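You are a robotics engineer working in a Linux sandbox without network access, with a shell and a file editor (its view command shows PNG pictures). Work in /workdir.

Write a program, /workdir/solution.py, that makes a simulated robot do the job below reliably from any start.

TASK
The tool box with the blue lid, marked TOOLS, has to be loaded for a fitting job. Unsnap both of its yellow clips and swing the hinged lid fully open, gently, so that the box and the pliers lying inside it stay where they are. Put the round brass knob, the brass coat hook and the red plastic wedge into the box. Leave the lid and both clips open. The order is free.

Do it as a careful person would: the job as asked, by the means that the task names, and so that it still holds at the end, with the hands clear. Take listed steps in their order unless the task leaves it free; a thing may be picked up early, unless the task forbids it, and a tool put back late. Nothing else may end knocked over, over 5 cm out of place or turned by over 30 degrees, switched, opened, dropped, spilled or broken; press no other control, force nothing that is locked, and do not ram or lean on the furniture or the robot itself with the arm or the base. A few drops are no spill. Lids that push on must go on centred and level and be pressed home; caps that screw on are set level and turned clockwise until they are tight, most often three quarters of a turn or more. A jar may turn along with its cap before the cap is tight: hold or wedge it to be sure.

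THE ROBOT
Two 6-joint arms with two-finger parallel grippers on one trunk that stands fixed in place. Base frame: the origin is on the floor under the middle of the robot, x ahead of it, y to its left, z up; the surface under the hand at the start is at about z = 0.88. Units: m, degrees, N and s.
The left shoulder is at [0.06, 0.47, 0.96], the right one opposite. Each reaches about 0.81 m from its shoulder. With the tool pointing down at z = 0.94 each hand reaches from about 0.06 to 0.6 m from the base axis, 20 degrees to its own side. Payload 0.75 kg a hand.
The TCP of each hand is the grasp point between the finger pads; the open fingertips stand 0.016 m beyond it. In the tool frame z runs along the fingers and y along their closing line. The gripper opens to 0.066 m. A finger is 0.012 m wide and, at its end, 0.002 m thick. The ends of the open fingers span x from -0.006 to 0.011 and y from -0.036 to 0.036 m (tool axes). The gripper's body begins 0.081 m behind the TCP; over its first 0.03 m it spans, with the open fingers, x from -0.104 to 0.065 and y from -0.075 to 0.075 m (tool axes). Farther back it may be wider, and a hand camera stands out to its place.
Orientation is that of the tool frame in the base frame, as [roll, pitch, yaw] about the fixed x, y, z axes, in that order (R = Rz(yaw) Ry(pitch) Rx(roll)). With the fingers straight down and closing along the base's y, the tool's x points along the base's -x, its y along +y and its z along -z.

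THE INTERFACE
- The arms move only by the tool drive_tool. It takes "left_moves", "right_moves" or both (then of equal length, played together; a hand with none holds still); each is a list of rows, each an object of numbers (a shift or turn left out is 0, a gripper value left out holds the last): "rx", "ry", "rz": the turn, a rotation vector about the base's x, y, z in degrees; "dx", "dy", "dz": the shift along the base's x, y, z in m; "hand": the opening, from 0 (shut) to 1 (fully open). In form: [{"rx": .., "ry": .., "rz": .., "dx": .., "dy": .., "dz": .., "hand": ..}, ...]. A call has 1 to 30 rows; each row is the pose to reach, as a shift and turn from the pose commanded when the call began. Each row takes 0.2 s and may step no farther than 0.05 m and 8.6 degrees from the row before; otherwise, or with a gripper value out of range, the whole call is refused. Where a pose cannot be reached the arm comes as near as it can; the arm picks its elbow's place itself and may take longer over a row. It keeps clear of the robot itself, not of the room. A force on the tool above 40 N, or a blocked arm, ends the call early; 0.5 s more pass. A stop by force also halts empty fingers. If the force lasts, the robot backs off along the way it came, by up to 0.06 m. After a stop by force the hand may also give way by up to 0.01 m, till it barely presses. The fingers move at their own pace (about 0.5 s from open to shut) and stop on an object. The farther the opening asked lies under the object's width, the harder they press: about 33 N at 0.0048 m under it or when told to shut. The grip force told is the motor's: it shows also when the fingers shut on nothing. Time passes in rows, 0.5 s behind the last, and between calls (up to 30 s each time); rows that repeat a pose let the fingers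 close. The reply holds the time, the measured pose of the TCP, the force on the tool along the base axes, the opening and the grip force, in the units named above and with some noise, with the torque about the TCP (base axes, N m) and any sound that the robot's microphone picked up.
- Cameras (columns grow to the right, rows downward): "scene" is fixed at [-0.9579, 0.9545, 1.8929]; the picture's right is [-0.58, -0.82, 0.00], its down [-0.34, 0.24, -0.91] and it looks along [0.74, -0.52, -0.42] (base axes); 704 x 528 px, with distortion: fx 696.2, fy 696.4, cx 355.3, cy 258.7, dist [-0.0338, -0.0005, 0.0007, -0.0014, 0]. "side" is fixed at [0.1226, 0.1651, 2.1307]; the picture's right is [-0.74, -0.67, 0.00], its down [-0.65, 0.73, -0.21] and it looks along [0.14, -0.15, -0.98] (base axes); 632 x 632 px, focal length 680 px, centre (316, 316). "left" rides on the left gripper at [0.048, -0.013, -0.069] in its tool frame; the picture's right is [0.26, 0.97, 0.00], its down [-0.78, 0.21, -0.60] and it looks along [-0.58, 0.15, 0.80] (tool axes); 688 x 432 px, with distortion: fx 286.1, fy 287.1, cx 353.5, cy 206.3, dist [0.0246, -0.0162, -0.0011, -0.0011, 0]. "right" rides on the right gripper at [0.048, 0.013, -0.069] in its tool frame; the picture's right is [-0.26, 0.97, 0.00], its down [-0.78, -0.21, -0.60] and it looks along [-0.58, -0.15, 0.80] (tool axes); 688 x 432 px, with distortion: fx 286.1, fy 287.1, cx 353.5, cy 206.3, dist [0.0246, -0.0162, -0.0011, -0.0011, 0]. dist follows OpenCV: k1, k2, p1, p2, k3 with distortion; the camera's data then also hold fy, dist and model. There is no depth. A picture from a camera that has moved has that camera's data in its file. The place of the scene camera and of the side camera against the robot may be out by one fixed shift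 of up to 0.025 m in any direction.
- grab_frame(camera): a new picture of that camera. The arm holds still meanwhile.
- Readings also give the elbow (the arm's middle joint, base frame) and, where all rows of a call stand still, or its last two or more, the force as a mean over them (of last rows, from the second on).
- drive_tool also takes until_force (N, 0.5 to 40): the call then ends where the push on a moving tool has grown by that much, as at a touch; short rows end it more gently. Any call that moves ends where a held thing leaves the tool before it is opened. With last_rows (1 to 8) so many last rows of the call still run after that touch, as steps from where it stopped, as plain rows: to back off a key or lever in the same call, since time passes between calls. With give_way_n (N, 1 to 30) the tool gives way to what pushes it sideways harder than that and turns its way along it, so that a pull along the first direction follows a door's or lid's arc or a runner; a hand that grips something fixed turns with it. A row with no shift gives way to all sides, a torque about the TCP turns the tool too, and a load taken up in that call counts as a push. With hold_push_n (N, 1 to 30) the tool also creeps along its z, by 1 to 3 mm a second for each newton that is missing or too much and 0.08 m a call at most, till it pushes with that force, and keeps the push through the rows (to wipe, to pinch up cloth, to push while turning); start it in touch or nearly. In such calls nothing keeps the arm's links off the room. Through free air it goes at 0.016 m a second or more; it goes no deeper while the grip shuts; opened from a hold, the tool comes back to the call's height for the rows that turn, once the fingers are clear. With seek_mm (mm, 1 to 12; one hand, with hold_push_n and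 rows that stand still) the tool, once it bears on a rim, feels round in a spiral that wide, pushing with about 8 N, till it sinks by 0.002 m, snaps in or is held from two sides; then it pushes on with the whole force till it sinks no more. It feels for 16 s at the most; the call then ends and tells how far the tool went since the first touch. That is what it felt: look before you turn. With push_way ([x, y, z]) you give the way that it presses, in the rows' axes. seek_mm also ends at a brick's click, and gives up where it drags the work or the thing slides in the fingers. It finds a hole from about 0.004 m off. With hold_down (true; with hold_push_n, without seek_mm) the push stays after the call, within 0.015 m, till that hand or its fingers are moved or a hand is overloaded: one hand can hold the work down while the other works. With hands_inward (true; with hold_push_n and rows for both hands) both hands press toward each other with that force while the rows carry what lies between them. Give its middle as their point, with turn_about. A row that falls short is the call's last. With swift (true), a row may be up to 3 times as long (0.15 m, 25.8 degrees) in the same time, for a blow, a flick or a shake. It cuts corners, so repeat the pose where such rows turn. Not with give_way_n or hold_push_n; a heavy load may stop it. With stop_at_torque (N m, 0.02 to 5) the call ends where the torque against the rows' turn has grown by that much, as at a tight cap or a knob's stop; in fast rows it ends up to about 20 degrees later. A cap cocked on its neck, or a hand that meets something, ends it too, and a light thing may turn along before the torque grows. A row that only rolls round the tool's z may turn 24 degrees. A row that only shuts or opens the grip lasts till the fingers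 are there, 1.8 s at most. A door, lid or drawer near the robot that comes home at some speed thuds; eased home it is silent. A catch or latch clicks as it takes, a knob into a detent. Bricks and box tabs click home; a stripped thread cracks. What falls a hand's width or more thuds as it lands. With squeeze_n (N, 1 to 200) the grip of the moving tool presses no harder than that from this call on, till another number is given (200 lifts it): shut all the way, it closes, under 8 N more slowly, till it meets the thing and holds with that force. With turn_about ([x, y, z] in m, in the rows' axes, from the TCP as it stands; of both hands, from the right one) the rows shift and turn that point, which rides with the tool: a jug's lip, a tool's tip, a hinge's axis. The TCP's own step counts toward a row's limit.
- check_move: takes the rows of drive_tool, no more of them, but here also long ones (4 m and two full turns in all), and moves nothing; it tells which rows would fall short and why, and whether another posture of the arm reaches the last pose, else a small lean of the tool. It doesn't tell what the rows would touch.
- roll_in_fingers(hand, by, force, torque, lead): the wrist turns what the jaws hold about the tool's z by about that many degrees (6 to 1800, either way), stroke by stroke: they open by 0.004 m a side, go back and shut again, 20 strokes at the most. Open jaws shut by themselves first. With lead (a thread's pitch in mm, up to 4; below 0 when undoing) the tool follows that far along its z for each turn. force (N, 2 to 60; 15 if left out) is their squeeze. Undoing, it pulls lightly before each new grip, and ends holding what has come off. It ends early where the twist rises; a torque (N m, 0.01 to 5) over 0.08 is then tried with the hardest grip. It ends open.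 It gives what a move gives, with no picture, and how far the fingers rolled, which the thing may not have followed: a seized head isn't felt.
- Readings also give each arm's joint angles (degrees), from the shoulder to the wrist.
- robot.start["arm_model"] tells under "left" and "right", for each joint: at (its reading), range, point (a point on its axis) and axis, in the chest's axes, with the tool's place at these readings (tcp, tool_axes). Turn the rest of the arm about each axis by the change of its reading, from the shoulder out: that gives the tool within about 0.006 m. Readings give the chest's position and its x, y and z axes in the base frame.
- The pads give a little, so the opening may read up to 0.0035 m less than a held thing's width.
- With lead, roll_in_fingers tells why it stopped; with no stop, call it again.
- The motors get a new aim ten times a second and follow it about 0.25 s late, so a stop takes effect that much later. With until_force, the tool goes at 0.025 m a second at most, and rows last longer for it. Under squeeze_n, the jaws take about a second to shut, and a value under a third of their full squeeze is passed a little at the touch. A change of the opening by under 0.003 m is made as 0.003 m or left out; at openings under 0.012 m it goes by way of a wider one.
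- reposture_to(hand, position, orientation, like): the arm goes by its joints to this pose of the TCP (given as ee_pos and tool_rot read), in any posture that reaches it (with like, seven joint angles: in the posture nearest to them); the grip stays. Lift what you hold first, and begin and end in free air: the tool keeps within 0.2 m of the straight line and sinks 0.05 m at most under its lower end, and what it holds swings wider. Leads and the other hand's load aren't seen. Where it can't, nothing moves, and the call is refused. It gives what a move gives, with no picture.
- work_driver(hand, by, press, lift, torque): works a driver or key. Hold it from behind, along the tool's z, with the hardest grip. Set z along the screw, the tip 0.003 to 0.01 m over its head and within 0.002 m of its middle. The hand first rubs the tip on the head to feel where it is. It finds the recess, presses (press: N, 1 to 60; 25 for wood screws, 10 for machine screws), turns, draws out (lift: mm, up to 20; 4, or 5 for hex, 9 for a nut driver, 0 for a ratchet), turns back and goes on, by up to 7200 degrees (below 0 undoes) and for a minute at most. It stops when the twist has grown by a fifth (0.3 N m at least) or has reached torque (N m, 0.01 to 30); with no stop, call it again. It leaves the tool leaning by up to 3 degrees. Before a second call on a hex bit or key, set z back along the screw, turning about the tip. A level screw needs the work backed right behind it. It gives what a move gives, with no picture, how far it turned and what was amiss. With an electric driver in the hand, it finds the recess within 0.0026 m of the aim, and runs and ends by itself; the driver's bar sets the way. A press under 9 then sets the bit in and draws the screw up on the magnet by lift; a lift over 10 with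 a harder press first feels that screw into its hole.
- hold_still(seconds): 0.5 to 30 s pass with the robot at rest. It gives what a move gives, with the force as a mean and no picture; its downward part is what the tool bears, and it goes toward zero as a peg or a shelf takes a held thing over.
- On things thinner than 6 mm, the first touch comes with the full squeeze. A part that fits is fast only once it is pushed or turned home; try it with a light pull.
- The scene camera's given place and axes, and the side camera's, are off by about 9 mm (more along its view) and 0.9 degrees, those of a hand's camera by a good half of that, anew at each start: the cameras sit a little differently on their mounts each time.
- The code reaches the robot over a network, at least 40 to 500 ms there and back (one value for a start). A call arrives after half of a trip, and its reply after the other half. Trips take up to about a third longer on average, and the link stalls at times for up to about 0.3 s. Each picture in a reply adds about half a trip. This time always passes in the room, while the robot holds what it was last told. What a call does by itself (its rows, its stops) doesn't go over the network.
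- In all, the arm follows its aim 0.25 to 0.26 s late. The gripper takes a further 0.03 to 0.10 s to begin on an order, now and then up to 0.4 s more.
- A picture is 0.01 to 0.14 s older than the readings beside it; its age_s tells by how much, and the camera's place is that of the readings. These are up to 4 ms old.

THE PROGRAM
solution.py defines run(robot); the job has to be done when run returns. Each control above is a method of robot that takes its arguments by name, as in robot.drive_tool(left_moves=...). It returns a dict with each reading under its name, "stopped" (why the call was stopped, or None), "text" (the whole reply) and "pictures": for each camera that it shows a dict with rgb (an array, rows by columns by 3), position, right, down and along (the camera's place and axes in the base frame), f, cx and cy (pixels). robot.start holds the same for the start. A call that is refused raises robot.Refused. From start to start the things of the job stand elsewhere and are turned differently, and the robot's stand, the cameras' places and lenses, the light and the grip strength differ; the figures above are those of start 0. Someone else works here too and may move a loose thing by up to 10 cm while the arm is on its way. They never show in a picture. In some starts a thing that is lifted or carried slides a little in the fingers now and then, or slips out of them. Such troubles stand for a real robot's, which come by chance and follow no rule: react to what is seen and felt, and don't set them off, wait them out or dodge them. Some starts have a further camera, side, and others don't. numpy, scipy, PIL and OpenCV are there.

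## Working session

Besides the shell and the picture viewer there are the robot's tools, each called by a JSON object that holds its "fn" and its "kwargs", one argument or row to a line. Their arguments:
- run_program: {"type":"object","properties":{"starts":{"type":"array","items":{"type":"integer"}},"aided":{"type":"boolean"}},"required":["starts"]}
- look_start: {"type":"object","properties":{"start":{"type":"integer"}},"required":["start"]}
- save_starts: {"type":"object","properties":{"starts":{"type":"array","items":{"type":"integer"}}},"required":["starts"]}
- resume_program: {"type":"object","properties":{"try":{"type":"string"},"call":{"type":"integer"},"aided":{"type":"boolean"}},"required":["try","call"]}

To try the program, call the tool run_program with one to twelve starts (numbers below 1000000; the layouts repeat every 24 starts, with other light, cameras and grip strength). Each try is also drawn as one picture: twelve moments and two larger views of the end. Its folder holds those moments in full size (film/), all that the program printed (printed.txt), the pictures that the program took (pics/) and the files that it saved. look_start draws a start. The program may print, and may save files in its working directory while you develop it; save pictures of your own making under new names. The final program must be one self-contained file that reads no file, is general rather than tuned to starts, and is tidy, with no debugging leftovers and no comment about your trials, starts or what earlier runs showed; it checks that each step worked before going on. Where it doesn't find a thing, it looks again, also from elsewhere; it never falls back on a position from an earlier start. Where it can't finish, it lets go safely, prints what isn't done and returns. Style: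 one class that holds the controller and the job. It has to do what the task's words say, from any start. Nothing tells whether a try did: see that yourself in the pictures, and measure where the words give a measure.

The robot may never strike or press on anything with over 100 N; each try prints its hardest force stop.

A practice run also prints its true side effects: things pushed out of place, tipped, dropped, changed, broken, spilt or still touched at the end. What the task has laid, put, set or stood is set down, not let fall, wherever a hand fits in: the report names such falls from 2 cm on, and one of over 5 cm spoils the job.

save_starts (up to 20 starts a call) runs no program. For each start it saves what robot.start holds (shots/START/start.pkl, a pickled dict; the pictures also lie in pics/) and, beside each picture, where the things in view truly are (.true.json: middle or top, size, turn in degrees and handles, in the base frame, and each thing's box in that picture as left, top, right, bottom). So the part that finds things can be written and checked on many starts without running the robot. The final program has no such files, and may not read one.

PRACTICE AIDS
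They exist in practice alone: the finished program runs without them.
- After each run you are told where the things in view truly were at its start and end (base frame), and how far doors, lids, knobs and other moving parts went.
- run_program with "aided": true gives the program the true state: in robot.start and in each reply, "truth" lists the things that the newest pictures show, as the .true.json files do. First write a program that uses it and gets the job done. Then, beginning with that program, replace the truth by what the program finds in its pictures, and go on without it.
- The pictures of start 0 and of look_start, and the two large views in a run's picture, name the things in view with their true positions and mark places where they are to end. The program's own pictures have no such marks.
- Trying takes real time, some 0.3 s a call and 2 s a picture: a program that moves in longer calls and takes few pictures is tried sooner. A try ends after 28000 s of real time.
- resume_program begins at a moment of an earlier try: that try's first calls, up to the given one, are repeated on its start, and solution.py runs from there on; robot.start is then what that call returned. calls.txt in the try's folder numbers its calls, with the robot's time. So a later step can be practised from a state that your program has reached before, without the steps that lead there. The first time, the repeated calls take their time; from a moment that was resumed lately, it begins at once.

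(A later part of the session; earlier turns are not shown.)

```bash
cd /workdir && cat src/e_plan.py src/f_job.py src/g_run.py
```

```text
    # ---------------------------------------------------------------- planning

    def strain(self, hand, name, tcps, tools, opening):
        """The price of paths, on which a thing is handled, for coming near the joint limits or anything else."""
        paths, blocks = self.inverse(hand, tcps, tools), self.room_blocks(without=name) + self.box_blocks()
        cost = price((8 * DEG - self.slack(paths).min(1)) / (6.5 * DEG), abs(np.diff(paths, axis=1)).max((1, 2)))
        usable = cost < BARRED + 4
        gap = self.clearance(hand, paths[usable].reshape(-1, 6), blocks, opening, tips_down=True)
        cost[usable] += price((0.022 - gap.reshape(-1, paths.shape[1]).min(1)) / 0.016)
        return cost + 3 * BARRED * ~usable

    def holds(self, hand, name, place=None, press=False):
        """The ways to grasp a thing, or to press on it, the cheapest first; TCP and tool axes are in its frame."""
        rest, place = self.found[name][0], self.found[name][1] if place is None else place
        x, y, height, tips, width, is_round, top = THINGS[name][1][rest][1]
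        if press:
            height, tips, width = top, top, 0.0
        spin, tilt = DEG * grid(range(0, 360, 20 if is_round or press else 180), range(-50, 51, 5)).T
        tools = turn(2, spin) @ turn(1, tilt) @ DOWN
        depth = (height - tips - 0.006 * abs(np.sin(tilt))) / np.cos(tilt)
        tcps = [x, y, height] + (depth - TIP)[:, None] * tools[..., 2]
        origin, axes = self.thing_frame(place)
        points = origin + (tcps[:, None] - tools[:, None, :, 2] * [[0], [APPROACH]]) @ axes.T
        cost = self.strain(hand, name, points, (axes @ tools)[:, None], 0 if press else FULL_OPENING) + 0.3 * abs(tilt)
        loads = (self.bulk(name) - tcps[:, None]) @ tools
        return [{"price": cost[i], "hand": hand, "tilt": tilt[i], "tcp": tcps[i], "axes": tools[i], "width": width,
                 "load": loads[i]} for i in np.argsort(cost) if cost[i] < BARRED]

    def landing(self, name, holds):
        """The best of the holds for setting a thing down on a free spot in the box, with the way up from there."""
        if not holds:
            return {"price": 9 * BARRED}
        hand, width, (origin, axes) = holds[0]["hand"], holds[0]["width"], self.box_frame()
        blocks, middle = self.room_blocks(without=name) + self.box_blocks(), self.bulk(name)[:, 2].mean()
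        prices, tilts, loads = (np.array([hold[key] for hold in holds]) for key in ("price", "tilt", "load"))
        # What is sought: the palm's place in the box, the tool's turn, and its lean on the way up.
        lowest = np.array([-0.025, -0.14, -2 * np.pi, -25 * DEG, -20 * DEG, 0])
        highest = np.array([0.025, 0.14, 2 * np.pi, 25 * DEG, 20 * DEG, 40 * DEG])

        def rate(chosen, values):
            x, y, yaw, pitch, roll, lean = values.T
            tool = turn(2, yaw) @ turn(0, roll) @ turn(1, tilts[chosen] + pitch) @ DOWN
            heights = (loads[chosen] @ flip(tool))[..., 2]
            tips = tool[:, 2] @ grid((-0.006, 0.006), (-width / 2, width / 2), (TIP,)).T
            hang = np.minimum(heights.min(1), tips.min(1))
            tcp = origin + np.c_[x, y, WALL + 0.002 - hang] @ axes.T + tool @ [0.02, 0, 0.11] * [1, 1, 0]
            rise = np.linspace(0, HEIGHT + 0.03, 5)[:, None]
            tcps = tcp[:, None] + rise * (tool[..., 2] / tool[:, 2:, 2])[:, None]
            leaning = unit(np.cross(Z, self.shoulder[hand] - tcp)) * lean[:, None]
            leaning = leaning[:, None] * [[0], [0], [0], [0.5], [1]]
            tools = Rotation.from_rotvec(leaning.reshape(-1, 3)).as_matrix().reshape(-1, 5, 3, 3) @ tool[:, None]
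            cost = prices[chosen] + self.strain(hand, name, tcps, tools, width + 2 * RELEASE)
            usable = cost < 3 * BARRED
            points = tcps[usable, :, None] + loads[chosen][usable, None] @ flip(tools[usable])
            points[:, 0, :, 2] = BENCH + 2 * WALL
            across, along, up = np.moveaxis(abs((points - origin) @ axes), -1, 0)
            inside = np.maximum(np.minimum(HALF_DEPTH - across, HALF_LENGTH - along) - WALL, up - HEIGHT).min((1, 2))
            cost[usable] += price((0.018 - inside) / 0.012, (0.015 - distance_to(blocks, points).min((1, 2))) / 0.013)
            drop = heights.mean(1) - hang - middle
            return cost + price(drop / 0.016, pitch ** 2 / 0.3, roll ** 2 / 0.2, lean / 2), tcps, tools

        odds = np.exp(prices.min() - prices)
        chosen = self.random.choice(len(holds), 5000, p=odds / odds.sum())
        values = self.random.uniform(lowest, highest, (5000, 6))
        for spread in np.geomspace(0.15, 0.01, 10):
            ranked = np.argsort(rate(chosen, values)[0])
            kinds = np.round(values[ranked, 2] % (2 * np.pi) / 0.3) + 100 * np.round(values[ranked, 1] / 0.1)
            best = ranked[np.sort(np.unique(kinds, return_index=True)[1])][:int(160 * spread) + 1]
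            copies = np.tile(best, 700 // len(best))
            varied = np.arange(len(copies)) >= len(best)
            noise = self.random.normal(0, spread, (len(copies), 6)) * [0.06, 0.12, 2, 1.3, 1, 1.4]
            chosen, values = chosen[copies], np.clip(values[copies] + varied[:, None] * noise, lowest, highest)
            swap = varied & (self.random.random(len(chosen)) < 0.4)
            wanted = tilts[chosen[swap]] + self.random.normal(0, 2 * spread, swap.sum())
            chosen[swap] = (prices + 20 * abs(tilts - wanted[:, None])).argmin(1)
        cost, tcps, tools = rate(chosen, values)
        best = cost.argmin()
        return {"price": cost[best], "hold": holds[chosen[best]], "tcps": tcps[best], "axes": tools[best]}

    def shifts(self, name, handover):
        """Sweeps (x, y, yaw) of a thing to spots round it or round the handover spot that are free and safe."""
        place = self.found[name][1]
        ends = np.vstack([self.random.normal(place, [0.08, 0.08, 50 * DEG], (150, 3)),
                          self.random.normal([*handover, place[2]], [0.012, 0.04, 70 * DEG], (200, 3))])
        ends[:, 0], ends[::4, 2] = np.maximum(ends[:, 0], handover[0]), place[2]
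        sweeps = np.linspace(np.broadcast_to(place, ends.shape), ends, 7, axis=1)
        points = (sweeps * [1, 1, 0] + Z * BENCH)[:, :, None] + self.bulk(name) @ flip(turn(2, sweeps[..., 2]))
        gaps = distance_to(self.room_blocks(without=name) + self.box_blocks(), points).min(2)
        on_bench = abs(ends[:, 1] - self.box[1]) <= max(abs(place[1] - self.box[1]), 0.45)
        return sweeps[on_bench & (gaps.min(1) >= min(gaps[0, 0] - 0.001, 0.008)) & (gaps[:, -1] > 0.015)]

    def shifting(self, name):
        """The best way to bring a thing to a handier place on the bench, carried or drawn by the fingertips."""
        place = self.found[name][1]
        # Both hands reach the handover spot, beside the box and as near the bench's edge as a thing may be set.
        handover = np.array([self.wall - BENCH_DEPTH + 0.045, self.box[1] + np.copysign(0.29, place[1] - self.box[1])])
        sweeps, moves = self.shifts(name, handover), {}
        origins, axes = sweeps * [1, 1, 0] + Z * BENCH, turn(2, sweeps[..., 2])
        length, spun = np.linalg.norm((sweeps[:, -1] - place)[:, :2], axis=1), sweeps[:, -1, 2] != place[2]
        for hand, press in itertools.product(HANDS, (False, True)):
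            for hold in self.holds(hand, name, press=press)[:12]:
                tcps, tools = origins + axes @ hold["tcp"], (axes @ hold["axes"])[:, [*range(7), -1]]
                tcps = np.concatenate([tcps, tcps[:, -1:] - APPROACH * tools[:, -1:, :, 2]], axis=1)
                cost = hold["price"] + self.strain(hand, name, tcps, tools, hold["width"] + 2 * RELEASE) + 4 * length
                for i, *move in zip(itertools.count(), cost + press * (2 + BARRED * spun), tcps, tools):
                    if move[0] < moves.get(i, {"price": BARRED})["price"]:
                        moves[i] = dict(zip(("price", "tcps", "axes"), move), hold=hold, end=sweeps[i, -1])
        # A move that only brings the thing nearer to the handover spot is the last resort.
        plans = [dict(move, price=BARRED / 2 + move["price"] + 50 * np.linalg.norm(move["end"][:2] - handover))
                 for move in moves.values()]
        for taker in HANDS:
            onward = [(move, holds) for move in moves.values() if (holds := self.holds(taker, name, move["end"]))]
            onward.sort(key=lambda pair: pair[0]["price"] + 3 * pair[1][0]["price"])
            for move, holds in onward[:2]:
                plans.append(dict(move, price=move["price"] + self.landing(name, holds)["price"]))
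        return min(plans, key=lambda plan: plan["price"], default={"price": 9 * BARRED})

    # ---------------------------------------------------------------- the box

    def view_clip(self, side, distance):
        origin, axes = self.box_frame()
        return self.look(origin + axes @ [-0.135, side * 0.11, 0.145], axes @ [0.7, 0, -1], distance, [SIDES[side]])

    def inspect_clip(self, side):
        """Looks at a clip, notes its angle and corrects the place of the box."""
        for distance in (0.15, 0.15, 0.25):
            view = self.view_clip(side, distance)
            if view and self.find_box([view], side):
                return
        raise RuntimeError("a clip could not be seen")

    def open_clip(self, side):
        """Takes a clip by its fin and turns it until its bar is off the lid."""
        hand = SIDES[side]
        self.inspect_clip(side)
        for _ in range(3):
            if self.clips[side] > CLIP_OPEN - 10 * DEG:
                return
            origin, axes = self.box_frame()
            tcp, back = origin + axes @ [FIN_FRONT - 0.006, side * CLIP_PIVOT[1], CLIP_PIVOT[2]], -axes[:, 0]
            start = self.clips[side] if self.clips[side] > 8 * DEG else 0
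            tools = axes @ turn(0, -side * np.linspace(start, CLIP_OPEN + 10 * DEG, 11)) @ frame(X, Z)
            self.travel(hand, self.inverse(hand, tcp + APPROACH * back, tools[0]))
            self.grip(hand, 0.035)
            for gap in (APPROACH, 0.012):
                self.slide(hand, tcp + gap * back, tools[0])
                self.settle(hand, tcp + gap * back, tools[0])
            for _ in range(3):
                self.slide(hand, tcp, tools[0])
                width = self.grip(hand, 0)
                if 0.002 < width < 0.011:
                    # Drawing back a little keeps the soft arm from shoving the box toward the drawers.
                    self.drive({hand: self.inverse(hand, tcp + 0.002 * back, tools[1:]) + self.trim[hand]})
                    self.clips[side], tools = CLIP_OPEN, tools[::-1]
                    break
                self.grip(hand, 0.035)
                tcp = tcp + 0.006 * (back if width > 0.01 else -back)
            self.grip(hand, 0.035)
            self.slide(hand, tcp + 0.06 * back, tools[0])
            self.grip(hand, FULL_OPENING)
            self.inspect_clip(side)
        if self.clips[side] <= CLIP_OPEN - 10 * DEG:
            raise RuntimeError(f"the {hand} clip did not open")

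    def inspect_lid(self, hand):
        for distance in (0.2, 0.2, 0.3):
            origin, axes = self.box_frame()
            view = self.look(origin + axes @ [0, 0, 0.24], axes @ [1, 0, -0.5], distance, [hand])
            maps = self.evidence([view] if view else [], "blue")
            angle = self.best_angle(maps, self.lid_parts)
            if self.agreement(maps, self.lid_parts(angle), 5000) > 0.6:
                self.lid = min(angle, LID_OPEN)
                return
        raise RuntimeError("the lid could not be seen")

    def inspect_box(self):
        """Finds the open box anew, as it may have been pushed; what lies in it has gone along."""
        before, contents = self.box, {name: found for name, found in self.found.items() if self.in_box(found[1])}
        for distance in (0.15, 0.2, 0.25):
            views = [view for side in SIDES if (view := self.view_clip(side, distance))]
            if self.find_box(views):
                for name, (rest, place) in contents.items():
                    self.found[name] = rest, self.box + turn(2, self.box[2] - before[2]) @ (place - before)
                return
        raise RuntimeError("the box could not be seen")

    def lifting_pose(self, angle, tool, gap=None):
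        """The TCP with which the upper fingertip bears under the lid's tab; a gap keeps it off the tab."""
        radius = 0.2165 + 0.006 * np.clip((angle / DEG - 55) / 20, 0, 1)
        depth = min(TAB_STEP, LID_OPENING * np.cos(angle)) if gap is None else -gap
        origin, axes = self.lid_frame(angle)
        return origin + axes @ [-radius, 0, depth] - TIP * tool[:, 2] - (LID_OPENING / 2 + 0.001) * Z

    def open_lid(self):
        """Raises the lid on a fingertip and eases it back against its stop, or the drawers if they come first."""
        self.box = np.mean(self.sightings, axis=0)
        hand, (hinge, axes) = "left" if self.box[1] > 0 else "right", self.lid_frame(0)
        room = np.arcsin(np.clip((self.wall - hinge[0] - LID_THICKNESS) / TAB_RADIUS, -1, 1))
        top = min(LID_OPEN + 2 * DEG, 91.2 * DEG + room)
        if self.lid:
            self.inspect_lid(hand)
        start = min(self.lid, top - 12 * DEG) if self.lid > 6 * DEG else 0
        tool, back = axes @ frame(X, Y if hand == "left" else -Y), -axes[:, 0]
        tcp = self.lifting_pose(start, tool, gap=0.005)
        self.travel(hand, self.inverse(hand, tcp + APPROACH * back, tool))
        self.grip(hand, LID_OPENING)
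        for gap in (APPROACH, 0):
            self.slide(hand, tcp + gap * back, tool)
            self.settle(hand, tcp + gap * back, tool)
        angles = np.r_[np.arange(start + 5 * DEG, top - 12 * DEG, 6 * DEG), top - 10 * DEG]
        self.trim[hand], self.lid = np.zeros(6), top
        self.drive({hand: [self.inverse(hand, self.lifting_pose(angle, tool), tool) for angle in angles]}, step=0.012)
        with contextlib.suppress(RuntimeError):
            self.slide(hand, self.lifting_pose(top, tool), tool, step=0.002)
        self.slide(hand, self.pose(hand)[0] + 0.06 * back + 0.005 * Z, tool)
        self.grip(hand, FULL_OPENING)
        self.inspect_lid(hand)
        if self.lid < top - 10 * DEG:
            raise RuntimeError("the lid is not fully open")

    # ---------------------------------------------------------------- the things

    def hold_pose(self, name, hold, back=0.0):
        origin, axes = self.thing_frame(self.found[name][1])
        return origin + axes @ (hold["tcp"] - back * hold["axes"][:, 2]), axes @ hold["axes"]

    def take(self, name, hold):
        """Comes down on a thing, watching it, and grasps it or presses on it."""
        hand = hold["hand"]
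        self.travel(hand, self.inverse(hand, *self.hold_pose(name, hold, APPROACH)))
        for back in (APPROACH, 0.018):
            self.slide(hand, *self.hold_pose(name, hold, back))
            self.settle(hand, *self.hold_pose(name, hold, back))
            if not self.track(hand, name):
                raise RuntimeError(f"the {name} is no longer where it was")
            if not hold["width"]:
                self.grip(hand, 0)
                self.slide(hand, *self.hold_pose(name, hold), step=0.008)
                return
        self.slide(hand, *self.hold_pose(name, hold), step=0.006)
        if abs(self.grip(hand, 0) - hold["width"]) > 0.006:
            raise RuntimeError(f"the {name} was not grasped well")
        self.held = name, hold
        self.load[hand] = np.c_[hold["load"], np.full(len(hold["load"]), 0.001)]

    def check_grasp(self):
        name, hold = self.held
        if self.width(hold["hand"]) < 0.003:
            raise RuntimeError(f"the {name} slipped from the fingers")

    def release(self, name, hold):
        """Opens the fingers just enough, and notes where the thing then lies."""
        hand = hold["hand"]
        tcp, tool = self.pose(hand)
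        axes = tool @ hold["axes"].T
        place = np.r_[(tcp - axes @ hold["tcp"])[:2], np.arctan2(axes[1, 0], axes[0, 0])]
        self.found[name] = self.found[name][0], place
        self.held, self.load[hand] = None, np.zeros((0, 4))
        self.grip(hand, self.width(hand) + 2 * RELEASE)

    def shift(self, name, plan):
        """Moves a thing over the bench, just clear of it or drawn along under the fingertips."""
        hold, hand = plan["hold"], plan["hold"]["hand"]
        self.take(name, hold)
        tcps = plan["tcps"] + self.hold_pose(name, hold)[0] - plan["tcps"][0] + Z * (0.012 if hold["width"] else -0.006)
        self.drive({hand: self.inverse(hand, tcps, plan["axes"])[:-1] + self.trim[hand]}, step=0.01)
        if hold["width"]:
            self.slide(hand, tcps[-2] - 0.011 * Z, plan["axes"][-1], step=0.005)
        self.release(name, hold)
        self.slide(hand, plan["tcps"][-1], plan["axes"][-1])
        self.grip(hand, FULL_OPENING)

    def put_in(self, name, plan):
        """Carries a thing into the box and sets it down; tells whether it is then seen to lie there."""
        hold, hand, tcps, tools = plan["hold"], plan["hold"]["hand"], plan["tcps"], plan["axes"]
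        path = self.inverse(hand, tcps, tools)
        self.take(name, hold)
        self.slide(hand, *self.hold_pose(name, hold, APPROACH))
        self.check_grasp()
        self.travel(hand, path[-1])
        self.settle(hand, tcps[-1], tools[-1], within=0.003)
        self.check_grasp()
        self.drive({hand: path[-2:0:-1] + self.trim[hand]}, step=0.015)
        near = tcps[0] + 0.3 * (tcps[1] - tcps[0])
        self.slide(hand, near, tools[0])
        with contextlib.suppress(RuntimeError):
            self.settle(hand, near, tools[0], within=0.003)
            self.slide(hand, tcps[0], tools[0], step=0.005)
        if self.pose(hand)[0][2] > near[2]:
            raise RuntimeError(f"the {name} could not be lowered onto the floor of the box")
        self.release(name, hold)
        self.drive({hand: path[1:] + self.trim[hand]}, step=0.015)
        self.grip(hand, FULL_OPENING)
        return self.track(hand, name)

    def let_go(self):
        """After a failed step: sets down what is still held, where it was taken, and gets the hands clear."""
        if self.held:
            name, hold = self.held
            hand = hold["hand"]
            if self.width(hand) > 0.003:
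                self.back_off(hand)
                self.travel(hand, self.inverse(hand, *self.hold_pose(name, hold, APPROACH)))
                self.slide(hand, *self.hold_pose(name, hold, 0.002), step=0.008)
            self.release(name, hold)
        for hand in HANDS:
            if abs(self.target[hand] - REST).max() > 1 * DEG:
                self.grip(hand, self.width(hand) + 2 * RELEASE)
                self.back_off(hand)
                self.grip(hand, FULL_OPENING)

    def stow(self, name):
        """Gets a thing into the box; one that lies awkwardly is first shifted on the bench."""
        shifts = 0
        for _ in range(9):
            self.locate(name)
            if self.in_box(self.found[name][1]):
                return
            plans = [self.landing(name, self.holds(hand, name)) for hand in 2 * HANDS]
            plan = min(plans, key=lambda plan: plan["price"])
            detour = self.shifting(name) if plan["price"] > HANDY and shifts < 4 else plan
            try:
                if detour["price"] < min(plan["price"] - 0.5, BARRED):
                    shifts += 1
                    self.shift(name, detour)
                elif plan["price"] < BARRED and self.put_in(name, plan):
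                    return
            except RuntimeError as trouble:
                print(f"Trying again, as {trouble}.")
                self.let_go()
                self.inspect_box()
        raise RuntimeError(f"the {name} could not be set down in it")

    # ---------------------------------------------------------------- the job

    def get_bearings(self):
        """Calibrates the arms, and finds the box and what stands and lies round it."""
        for scatter in (0, 3 * DEG, 3 * DEG):
            views = self.survey(scatter)
            if self.calibrate(views):
                self.balance(views)
                if self.find_box(views):
                    break
        else:
            raise RuntimeError("the tool box was not found")
        self.find_cups(views)
        for name in LOAD:
            if name not in self.found:
                self.attempt(f"the {name}", self.locate, name,
                             self.peaks(self.thing_evidence(views, name), BENCH + 0.008, 0.04, 3))

    def attempt(self, what, step, *arguments):
        """Tries a step up to three times, getting the hands clear after each failure; tells whether it worked."""
        for failures in range(4):
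            try:
                if failures or self.held:
                    self.let_go()
                if failures < 3:
                    step(*arguments)
                    return True
            except Exception as trouble:
                print(f"Trouble with {what}: {trouble}.")
        return False

    def run(self):
        undone = ["the left clip", "the right clip", "the lid", *(f"the {name}" for name in LOAD)]

        def do(what, step, *arguments):
            if self.attempt(what, step, *arguments):
                undone.remove(what)
            return what not in undone

        if (self.attempt("the first look", self.get_bearings)
                and do("the left clip", self.open_clip, 1) and do("the right clip", self.open_clip, -1)
                and (do("the lid", self.open_lid) or self.lid > LID_CLEAR)
                and self.attempt("the pliers", self.locate, "pliers", [self.box[:2]])):
            # What lies on the side that the box stands away from goes first, while there is a choice of spots.
            sides = {name: (place[1] - self.box[1]) * self.box[1] for name, (_, place) in self.found.items()}
            for name in sorted(LOAD, key=lambda name: sides.get(name, 1) > 0):
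                do(f"the {name}", self.stow, name)
        for hand in HANDS:
            self.attempt(f"the {hand} arm", self.park, hand)
        print(f"Not done: {', '.join(undone)}." if undone else "The box is open and loaded.")


def run(robot):
    ToolBoxJob(robot).run()
```

```bash
cd /workdir && cp solution.py final_032.py && cp -r src src_032 && cat dev/lg.py && for s in 970 971 972 979 994; do echo == $s; cat runs/032_start$s/printed.txt; grep -n -i "stop" runs/032_start$s/calls.txt | cut -c1-260 | head; done; cat src/*.py dev/rec2.py > solution.py
```

```text
import sys,re
f=open(sys.argv[1]+'/log.txt').read().split('\n'); t0=float(sys.argv[2]) if len(sys.argv)>2 else 0; t1=float(sys.argv[3]) if len(sys.argv)>3 else 1e9
mv=len(sys.argv)>4
for l in f:
    m=re.match(r'\s*([\d.]+) +(.*)',l)
    if not m or not t0<=float(m[1])<=t1: continue
    s=m[2]
    if s.startswith(('view','calibrate')) or (s.startswith('mv') and not mv): continue
    n=re.search(r"\['(....)",s)
    if ' box [' in s:
        head,rest=s.split(' box [',1)
        if n and n[1] in('wedg','coat','knob','plie'):
            k=re.search(n[1]+r' \d \[.*?\] (\[.*?\])?',rest); s=head+' '+(k[0] if k else '')
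        else: s=head+' ['+re.split(' (?:wedg|coat|knob|plie)',rest)[0]
    print(m[1],re.sub(r' +',' ',s).replace('array','').replace('[ ','['))
== 970
Trying again, as a move was stopped in row 1 (right hand): the force on the tool passed its limit at 40 N (the readings are from after the stop); the commanded pose is now the measured one.
Trying again, as a move was stopped in row 1 (right hand): the force on the tool passed its limit at 40 N (the readings are from after the stop); the commanded pose is now the measured one.
Trying again, as a move was stopped in row 20 (right hand): the held thing left the tool; the commanded pose is now the measured one.
The box is open and loaded.
== 971
Trying again, as a move was stopped in row 1 (right hand): the force on the tool passed its limit at 40 N (the readings are from after the stop); the commanded pose is now the measured one.
The box is open and loaded.
== 972
Trying again, as a move was stopped in row 2 (left hand): the force on the tool passed its limit at 40 N (the readings are from after the stop); the commanded pose is now the measured one.
Trying again, as a move was stopped in row 3 (left hand): the force on the tool passed its limit at 44 N (the readings are from after the stop); the commanded pose is now the measured one.
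Trying again, as the wedge was not grasped well.
Trying again, as the wedge was not grasped well.
Trying again, as the right arm has no free way.
Trouble with the wedge: the wedge could not be set down in it.
Trying again, as the wedge was not grasped well.
Trying again, as the wedge was not grasped well.
Trouble with the wedge: the wedge could not be set down in it.
The box is open and loaded.
== 979
Trouble with the coat hook: the coat hook could not be set down in it.
The box is open and loaded.
== 994
Trying again, as a move was stopped in row 1 (right hand): the force on the tool passed its limit at 40 N (the readings are from after the stop); the commanded pose is now the measured one.
Trying again, as a move was stopped in row 2 (right hand): the force on the tool passed its limit at 40 N (the readings are from after the stop); the commanded pose is now the measured one.
The box is open and loaded.
```

```bash
cd /workdir && cat src/c_cal.py src/d_see.py
```

```text
    # ---------------------------------------------------------------- cameras

    def view(self, hand):
        """A picture of a hand camera, freed of distortion, with the camera's nominal place on the tool."""
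        picture = self.robot.grab_frame(camera=hand)["pictures"][hand]
        lens = np.array([[picture["f"], 0, picture["cx"]], [0, picture.get("fy", picture["f"]), picture["cy"]], Z])
        rgb = np.ascontiguousarray(picture["rgb"], np.uint8)
        maps = cv2.initUndistortRectifyMap(lens, np.array(picture.get("dist", [0.0] * 5)), None, lens,
                                           rgb.shape[1::-1], cv2.CV_32FC1)
        motors = self.motors(hand)
        tcp, axes = self.forward(hand, motors)[:2]
        return {"hand": hand, "motors": motors, "lens": lens, "opening": self.width(hand),
                "rgb": cv2.remap(rgb, *maps, cv2.INTER_CUBIC, borderMode=cv2.BORDER_REPLICATE),
                "mount": (picture["position"] - tcp) @ axes,
                "mount axes": axes.T @ frame(np.array(picture["along"]), np.array(picture["right"]))}

    def camera(self, view, error=None):
        """The true place and axes of the camera that took a view."""
        error = self.error[view["hand"]] if error is None else error
        tcp, axes = self.forward(view["hand"], view["motors"] + error[:6])[:2]
        return (tcp + axes @ (view["mount"] + error[6:9]),
                axes @ Rotation.from_rotvec(error[9:]).as_matrix() @ view["mount axes"])

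    @staticmethod
    def matches(views):
        """Features that two views share: the views' numbers and the two rays in camera axes."""
        sift, features, shared = cv2.SIFT_create(900, contrastThreshold=0.02), [], []
        for view in views:
            grey = cv2.cvtColor(view["rgb"], cv2.COLOR_RGB2GRAY)
            bright = cv2.medianBlur(grey, 9) > 0.35 * np.percentile(grey, 95)
            points, looks = sift.detectAndCompute(grey, cv2.erode(bright.astype(np.uint8), np.ones((7, 7))))
            if len(points) > 20:
                pixels = np.array([(*point.pt, 1) for point in points]) - [0.25, 0.25, 0]
                features.append((unit(pixels @ np.linalg.inv(view["lens"]).T), np.sqrt(looks / looks.sum(1)[:, None])))
            else:
                features.append(None)
        for i, j in itertools.combinations([k for k, found in enumerate(features) if found], 2):
            unlike = 1 - features[i][1] @ features[j][1].T
            best, two = unlike.argmin(1), np.partition(unlike, 1, axis=1)[:, :2]
            good = (unlike.argmin(0)[best] == np.arange(len(best))) & (two[:, 0] < 0.6 * two[:, 1])
            shared.append(np.c_[np.tile([i, j], (good.sum(), 1)), features[i][0][good], features[j][0][best[good]]])
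        shared = np.vstack(shared)
        return shared[:, :2].astype(int).T, shared[:, 2:].reshape(-1, 2, 3).transpose(1, 0, 2)

    def calibrate(self, views):
        """Finds each arm's errors, such that shared features' rays meet, and the drawers; tells whether it did."""
        pairs, rays = self.matches(views)
        spread = np.tile(ERROR_SPREAD, 2)

        def meet(scaled):
            errors = dict(zip(HANDS, (scaled * spread).reshape(2, 12)))
            places, axes = map(np.array, zip(*(self.camera(view, errors[view["hand"]]) for view in views)))
            (a, b), base = apply(axes[pairs], rays), places[pairs[1]] - places[pairs[0]]
            normal = np.cross(a, b)
            miss = (normal * base).sum(1) / np.sqrt((np.cross(a, base) ** 2 + np.cross(b, base) ** 2).sum(1) + 1e-9)
            depths = [(np.cross(base, ray) * normal).sum(1) / ((normal ** 2).sum(1) + 1e-9) for ray in (b, a)]
            return miss, np.array(depths), places[pairs[0]] + depths[0][:, None] * a

        scaled = np.zeros(24)
        for tolerance in np.geomspace(3 * DEG, 0.07 * DEG, 22):
            miss, depths, points = meet(scaled)
            near = (depths.min(0) > 0.1) & (depths.max(0) < 1.0) & (points[:, 2] > BENCH - 0.1)
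            weight = near / (tolerance * (1 + (miss / (2 * tolerance)) ** 2)) * 0.4
            slope = np.array([meet(scaled + 1e-4 * e)[0] - miss for e in np.eye(24)]).T / 1e-4 * weight[:, None]
            scaled -= np.linalg.solve(slope.T @ slope + np.eye(24), slope.T @ (miss * weight) + scaled)
        self.error = dict(zip(HANDS, (scaled * spread).reshape(2, 12)))
        good = near & (abs(miss) < 3 * tolerance)
        self.wall = np.median(points[good & (points[:, 2] > BENCH + 0.02), 0]) - HANDLE_DEPTH
        return good.sum() > 400

    def survey(self, scatter):
        """Looks round with both hands, from postures that stray from the usual ones by up to that angle."""
        views = [self.view(hand) for hand in HANDS]
        for posture in SURVEY + self.random.uniform(-scatter, scatter, SURVEY.shape):
            self.drive({hand: [posture * MIRROR[hand]] for hand in HANDS}, FULL_OPENING)
            views += [self.view(hand) for hand in HANDS]
        self.drive({hand: [REST] for hand in HANDS})
        return views

    def look(self, target, way, distance, hands=None):
        """A view of a point, along about that way and from that far or somewhat more; None if no arm gets one."""
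        for hand in hands or sorted(HANDS, key=lambda hand: abs(self.shoulder[hand][1] - target[1])):
            ways, far = unit(unit(way) + self.random.normal(0, 0.25, (2000, 3))), self.random.uniform(0, 0.14, 2000)
            axes = frame(ways, self.random.normal(size=(2000, 3)))
            tcps = target - (distance + far)[:, None] * (axes @ [-0.15, 0, 1])
            postures, eyes = self.inverse(hand, tcps, axes), tcps + axes @ [0.048, 0, -0.069]
            sight = eyes[:, None] + (target - eyes)[:, None] * np.linspace(0, 0.88, 24)[:, None]
            effort = np.linalg.norm(postures - self.posture(hand), axis=1)
            cost = 3 * np.arccos(ways @ unit(way)) + 15 * far + 0.4 * effort
            usable = np.flatnonzero(self.slack(postures) > 4 * DEG)
            usable = usable[self.clearance(hand, postures[usable], self.room_blocks() + self.box_blocks()) > 0.03]
            usable = usable[distance_to(self.box_blocks(), sight[usable]).min(1) > 0.01]
            if len(usable):
                self.travel(hand, postures[usable[cost[usable].argmin()]])
                return self.view(hand)
        return None

    # ---------------------------------------------------------------- seeing

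    def silhouette(self, view, parts):
        """The pixels that convex parts cover in a view."""
        if "place" not in view:
            view["place"], axes = self.camera(view)
            view["projection"] = axes @ view["lens"].T
        mask = np.zeros(view["rgb"].shape[:2], np.uint8)
        for part in parts:
            points = (part - view["place"]) @ view["projection"]
            ahead = points[:, 2] > 0.01
            if not ahead.all():
                front, back = points[ahead, None], points[~ahead]
                cut = front + (back - front) * (front[..., 2:] - 0.01) / (front - back)[..., 2:]
                points = np.vstack([points[ahead], cut.reshape(-1, 3)])
            if len(points):
                outline = cv2.convexHull((16 * points[:, :2] / points[:, 2:]).astype(np.int32))
                cv2.fillConvexPoly(mask, outline, 1, shift=4)
        return mask

    def fingers(self, view):
        tcp, axes = self.forward(view["hand"], view["motors"] + self.error[view["hand"]][:6])[:2]
        finger = np.vstack([grid((-0.009, 0.013), (-0.003, 0.005), (TIP + 0.003,)),
                            grid((-0.009, 0.022), (-0.003, 0.051), (-0.075,))]) + Y * view["opening"] / 2
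        return [tcp + finger * [1, side, 1] @ axes.T for side in (1, -1)]

    def drawer_fronts(self):
        return grid((self.wall + 0.02, 3), (-3, 3), (BENCH, 3))

    @staticmethod
    def chroma(view):
        red, green, blue = np.moveaxis(np.log(cv2.GaussianBlur(view["rgb"].astype(np.float32), (0, 0), 0.8) + 8), -1, 0)
        return np.dstack([red - green, blue - green])

    def balance(self, views):
        """Takes each camera's white from the labels of the drawers."""
        labels = grid((self.wall,), (-0.6, 0.4), (BENCH + 0.05, BENCH + 0.45))
        for hand in HANDS:
            samples = []
            for view in (view for view in views if view["hand"] == hand):
                dimmest = view["rgb"].min(2)
                shown = (self.silhouette(view, [labels]) > 0) & (view["rgb"].max(2) < 250)
                samples.append(self.chroma(view)[shown & (dimmest > 0.6 * np.percentile(dimmest, 99))])
            self.white[hand] = np.median(np.vstack(samples), axis=0)

    def evidence(self, views, colour, screens=()):
        """For each view, how each pixel speaks for (1) or against (-1) a colour; 0 where something hides it."""
        maps = []
        for view in views:
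            chroma = self.chroma(view) - self.white[view["hand"]]
            tests = [(chroma @ np.float32(weights) - threshold) / soft for *weights, threshold, soft in COLOURS[colour]]
            hidden = self.silhouette(view, [*screens, *self.fingers(view)])
            maps.append((view, np.clip(np.min(tests, axis=0), -1, 1) * (1 - hidden)))
        return maps

    def tally(self, maps, parts):
        """Over the parts' silhouettes: the sum of the evidence and the count of pixels that give any."""
        total = count = 0.0
        for view, evidence in maps:
            mask = self.silhouette(view, parts)
            left, top, width, height = cv2.boundingRect(mask)
            covered = evidence[top:top + height, left:left + width] * mask[top:top + height, left:left + width]
            total, count = total + covered.sum(), count + np.count_nonzero(covered)
        return total, count

    def agreement(self, maps, parts, least=60):
        """From -1 to 1: how well the pixels under the parts have their colour; near 0 if too few show."""
        total, count = self.tally(maps, parts)
        return total / max(count, least)

    @staticmethod
    def peaks(maps, height, size, count):
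        """The places on a level where the views agree best on a patch of about that size."""
        xs, ys = np.arange(0.15, 0.75, 0.004), np.arange(-1.0, 0.8, 0.004)
        points = np.dstack([*np.meshgrid(xs, ys, indexing="ij"), np.full((len(xs), len(ys)), height)])
        total, seen = np.zeros((2, len(xs), len(ys)), np.float32)
        for view, evidence in maps:
            pixels = ((points - view["place"]) @ view["projection"]).astype(np.float32)
            pixels = np.where(pixels[..., 2:] > 0.01, pixels[..., :2] / np.maximum(pixels[..., 2:], 0.01), -9)
            level = cv2.dilate(cv2.remap(evidence, pixels, None, cv2.INTER_LINEAR), np.ones((3, 3)))
            total, seen = total + level, seen + (level != 0)
        patches = cv2.GaussianBlur(np.maximum(total / (seen + 0.5), 0), (0, 0), size / 0.012)
        tops = np.argwhere((patches == cv2.dilate(patches, np.ones((11, 11)))) & (patches > 0.02))
        return [points[i, j, :2] for i, j in sorted(tops, key=lambda top: -patches[tuple(top)])[:count]]

    @staticmethod
    def climb(merit, start, steps, rounds=4):
        """A pattern search for the best values near the start."""
        best, value = np.array(start, float), merit(start)
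        for moves in (np.diag(steps) / 2 ** k for k in range(rounds)):
            for _ in range(8):
                before = value
                for move in (*moves, *-moves):
                    tried = merit(best + move)
                    if tried > value:
                        best, value = best + move, tried
                if value == before:
                    break
        return best, value

    def lid_parts(self, angle, box=None):
        origin, axes = self.lid_frame(angle, box)
        return [origin + corners(part) @ axes.T for part in LID]

    def clip_parts(self, side, angle, box=None):
        origin, axes = self.box_frame(box)
        return [origin + (CLIP_PIVOT * [1, side, 1] + corners(part) @ turn(0, side * angle)) @ axes.T for part in CLIP]

    def find_box(self, views, side=None):
        """Places the box by its lid and clips, and reads the clip on that side; tells whether the views agree."""
        blue, yellow = self.evidence(views, "blue"), self.evidence(views, "yellow")
        starts = [self.box] if self.sightings else [(*spot, 0) for spot in self.peaks(blue, BENCH + HEIGHT, 0.2, 2)]
        clips = dict(self.clips)

        def clip_parts(box):
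            return [part for key in ([side] if side else clips) for part in self.clip_parts(key, clips[key], box)]

        def merit(box):
            return self.tally(blue, self.lid_parts(self.lid, box))[0] + 2 * self.tally(yellow, clip_parts(box))[0]

        for box in starts:
            for _ in range(2):
                if side:
                    clips[side] = self.best_angle(yellow, lambda angle: self.clip_parts(side, angle, box))
                box = self.climb(merit, box, [0.016, 0.016, 4 * DEG], 6)[0]
            if (self.agreement(blue, self.lid_parts(self.lid, box)) > 0.6
                    and self.agreement(yellow, clip_parts(box), 600) > (0.3 if side else -0.3)):
                self.box, self.clips = box, clips
                self.sightings = [box] + [old for old in self.sightings if np.linalg.norm((old - box)[:2]) < 0.015]
                return True
        return False

    def best_angle(self, maps, parts):
        return max(np.arange(0, 105) * DEG, key=lambda angle: self.tally(maps, parts(angle))[0])

    def find_cups(self, views):
        self.cups = []
        for colour in ("blue", "yellow"):
            maps = self.evidence(views, colour, self.screens())
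            for place in self.peaks(maps, BENCH + 0.05, 0.1, 2):
                place = self.climb(lambda at: self.tally(maps, [CUP[0] + [*at, BENCH]])[0], place, [0.016, 0.016])[0]
                if self.agreement(maps, [CUP[0] + [*place, BENCH]], 1) > -0.3:
                    self.cups.append(place)
                    break

    def screens(self):
        """Whatever hides the bench or the floor of the box."""
        return ([self.drawer_fronts()] + [corners(cuboid, 0.004) for cuboid in self.box_blocks()]
                + [CUP[0] * 1.2 + [*place, BENCH - 0.006] for place in self.cups])

    def in_box(self, place):
        origin, axes = self.box_frame()
        x, y = (place[:2] - origin[:2]) @ axes[:2, :2]
        return abs(x) < HALF_DEPTH and abs(y) < HALF_LENGTH

    def thing_frame(self, place):
        return np.array([*place[:2], BENCH + WALL * self.in_box(place)]), turn(2, place[2])

    def thing_parts(self, name, rest, place):
        origin, axes = self.thing_frame(np.asarray(place))
        return [origin + part @ axes.T for part in THINGS[name][1][rest][0]]

    def thing_blocks(self, name):
        rest, place = self.found[name]
        return [block(part.min(0), part.max(0), *self.thing_frame(place)) for part in THINGS[name][1][rest][0]]

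    def bulk(self, name):
        """Points over the upper and lower face of the cuboid round a thing, in its own frame."""
        points = np.vstack(THINGS[name][1][self.found[name][0]][0])
        return points.min(0) + grid(np.linspace(0, 1, 7), np.linspace(0, 1, 4), (0, 1)) * np.ptp(points, axis=0)

    def fit_thing(self, maps, name, spot):
        """How much a thing can explain near a spot, with its way of lying and its place."""
        fits = []
        for rest, (parts, _) in enumerate(THINGS[name][1]):
            def merit(place):
                return self.tally(maps, self.thing_parts(name, rest, place))[0]

            middle = np.mean([part.mean(0) for part in parts], axis=0)
            rough = [self.climb(merit, (*(spot - (turn(2, yaw) @ middle)[:2]), yaw), [0.01, 0.01, 12 * DEG], 2)
                     for yaw in np.arange(0, 360, 24) * DEG]
            starts = [start for start, _ in sorted(rough, key=lambda fit: -fit[1])[:4]]
            for start in (*starts, starts[0] + [0, 0, np.pi]):
                place, value = self.climb(merit, start, [0.002, 0.002, 3 * DEG], 3)
                fits.append((value * (0.92 if rest else 1), name, rest, place))
        return max(fits, key=lambda fit: fit[0])

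    def shows(self, maps, name, rest, place, share, agreement):
        """Whether a view shows that share of a thing at a place, from near enough and with that agreement."""
        (view, evidence), parts = maps[0], self.thing_parts(name, rest, place)
        points = (np.vstack(parts) - view["place"]) @ view["projection"]
        pixels = points[:, :2] / np.maximum(points[:, 2:], 0.01)
        framed = ((pixels > 0) & (pixels < evidence.shape[::-1])).all(1).mean()
        total, count = self.tally(maps, parts)
        return (points[:, 2].max() < 0.42 and framed * count > share * self.silhouette(view, parts).sum()
                and total > (0.1 if self.in_box(place) else agreement) * count)

    def thing_evidence(self, views, name):
        others = [cuboid for other in self.found if other != name for cuboid in self.thing_blocks(other)]
        return self.evidence(views, THINGS[name][0], self.screens() + [corners(cuboid, 0.004) for cuboid in others])

    def recognise(self, view, name):
        """Notes what a view clearly shows of a thing's colour; returns the spots that it leaves unclear."""
        maps, unclear = self.thing_evidence([view], name), []
        for spot in self.peaks(maps, BENCH + 0.008, 0.04, 3):
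            if name not in self.found:
                fits = [self.fit_thing(maps, other, spot) for other in THINGS if THINGS[other][0] == THINGS[name][0]
                        and (other == name or other not in self.found or not self.in_box(self.found[other][1]))]
                _, best, rest, place = max(fits, key=lambda fit: fit[0])
                if self.shows(maps, best, rest, place, share=0.8, agreement=0.55):
                    self.found[best] = rest, place
                else:
                    unclear.append(spot)
        return unclear

    def track(self, hand, name):
        """Corrects a thing's place from a new view; tells whether it is still about where it was."""
        maps, (rest, before) = self.thing_evidence([self.view(hand)], name), self.found[name]
        steps = [0.003, 0.003, 0 if THINGS[name][1][rest][1][5] else 3 * DEG]
        place = self.climb(lambda at: self.tally(maps, self.thing_parts(name, rest, at))[0], before, steps)[0]
        if not self.shows(maps, name, rest, place, share=0.4, agreement=0.3):
            return False
        self.found[name] = rest, place
        return np.linalg.norm((place - before) * [1, 1, 0.06]) < 0.015

    def locate(self, name, spots=()):
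        """Finds a thing: where it was last, at the given spots, or else anywhere on the bench or in the box."""
        spots = [*([self.found.pop(name)[1][:2]] if name in self.found else []), *spots]
        wider = [*grid(self.wall - np.array([0.26, 0.09]), np.arange(-0.75, 0.6, 0.16)),
                 *(self.box[:2] + grid((0.02,), (-0.12, 0, 0.12)))]
        wider.sort(key=lambda spot: np.linalg.norm(spot - [*spots, self.box[:2]][0]))
        tried = []
        while spots or wider:
            spot, distance = (spots.pop(0), 0.1) if spots else (wider.pop(0), 0.22)
            if distance < 0.2:
                if sum(np.linalg.norm(spot - earlier) < 0.03 for earlier in tried) > 1 or len(tried) > 12:
                    continue
                tried.append(spot)
            view = self.look(np.r_[spot, BENCH + 0.012], -Z, distance)
            if view:
                spots += self.recognise(view, name)
            if name in self.found:
                return
        raise RuntimeError(f"the {name} was not found")
```

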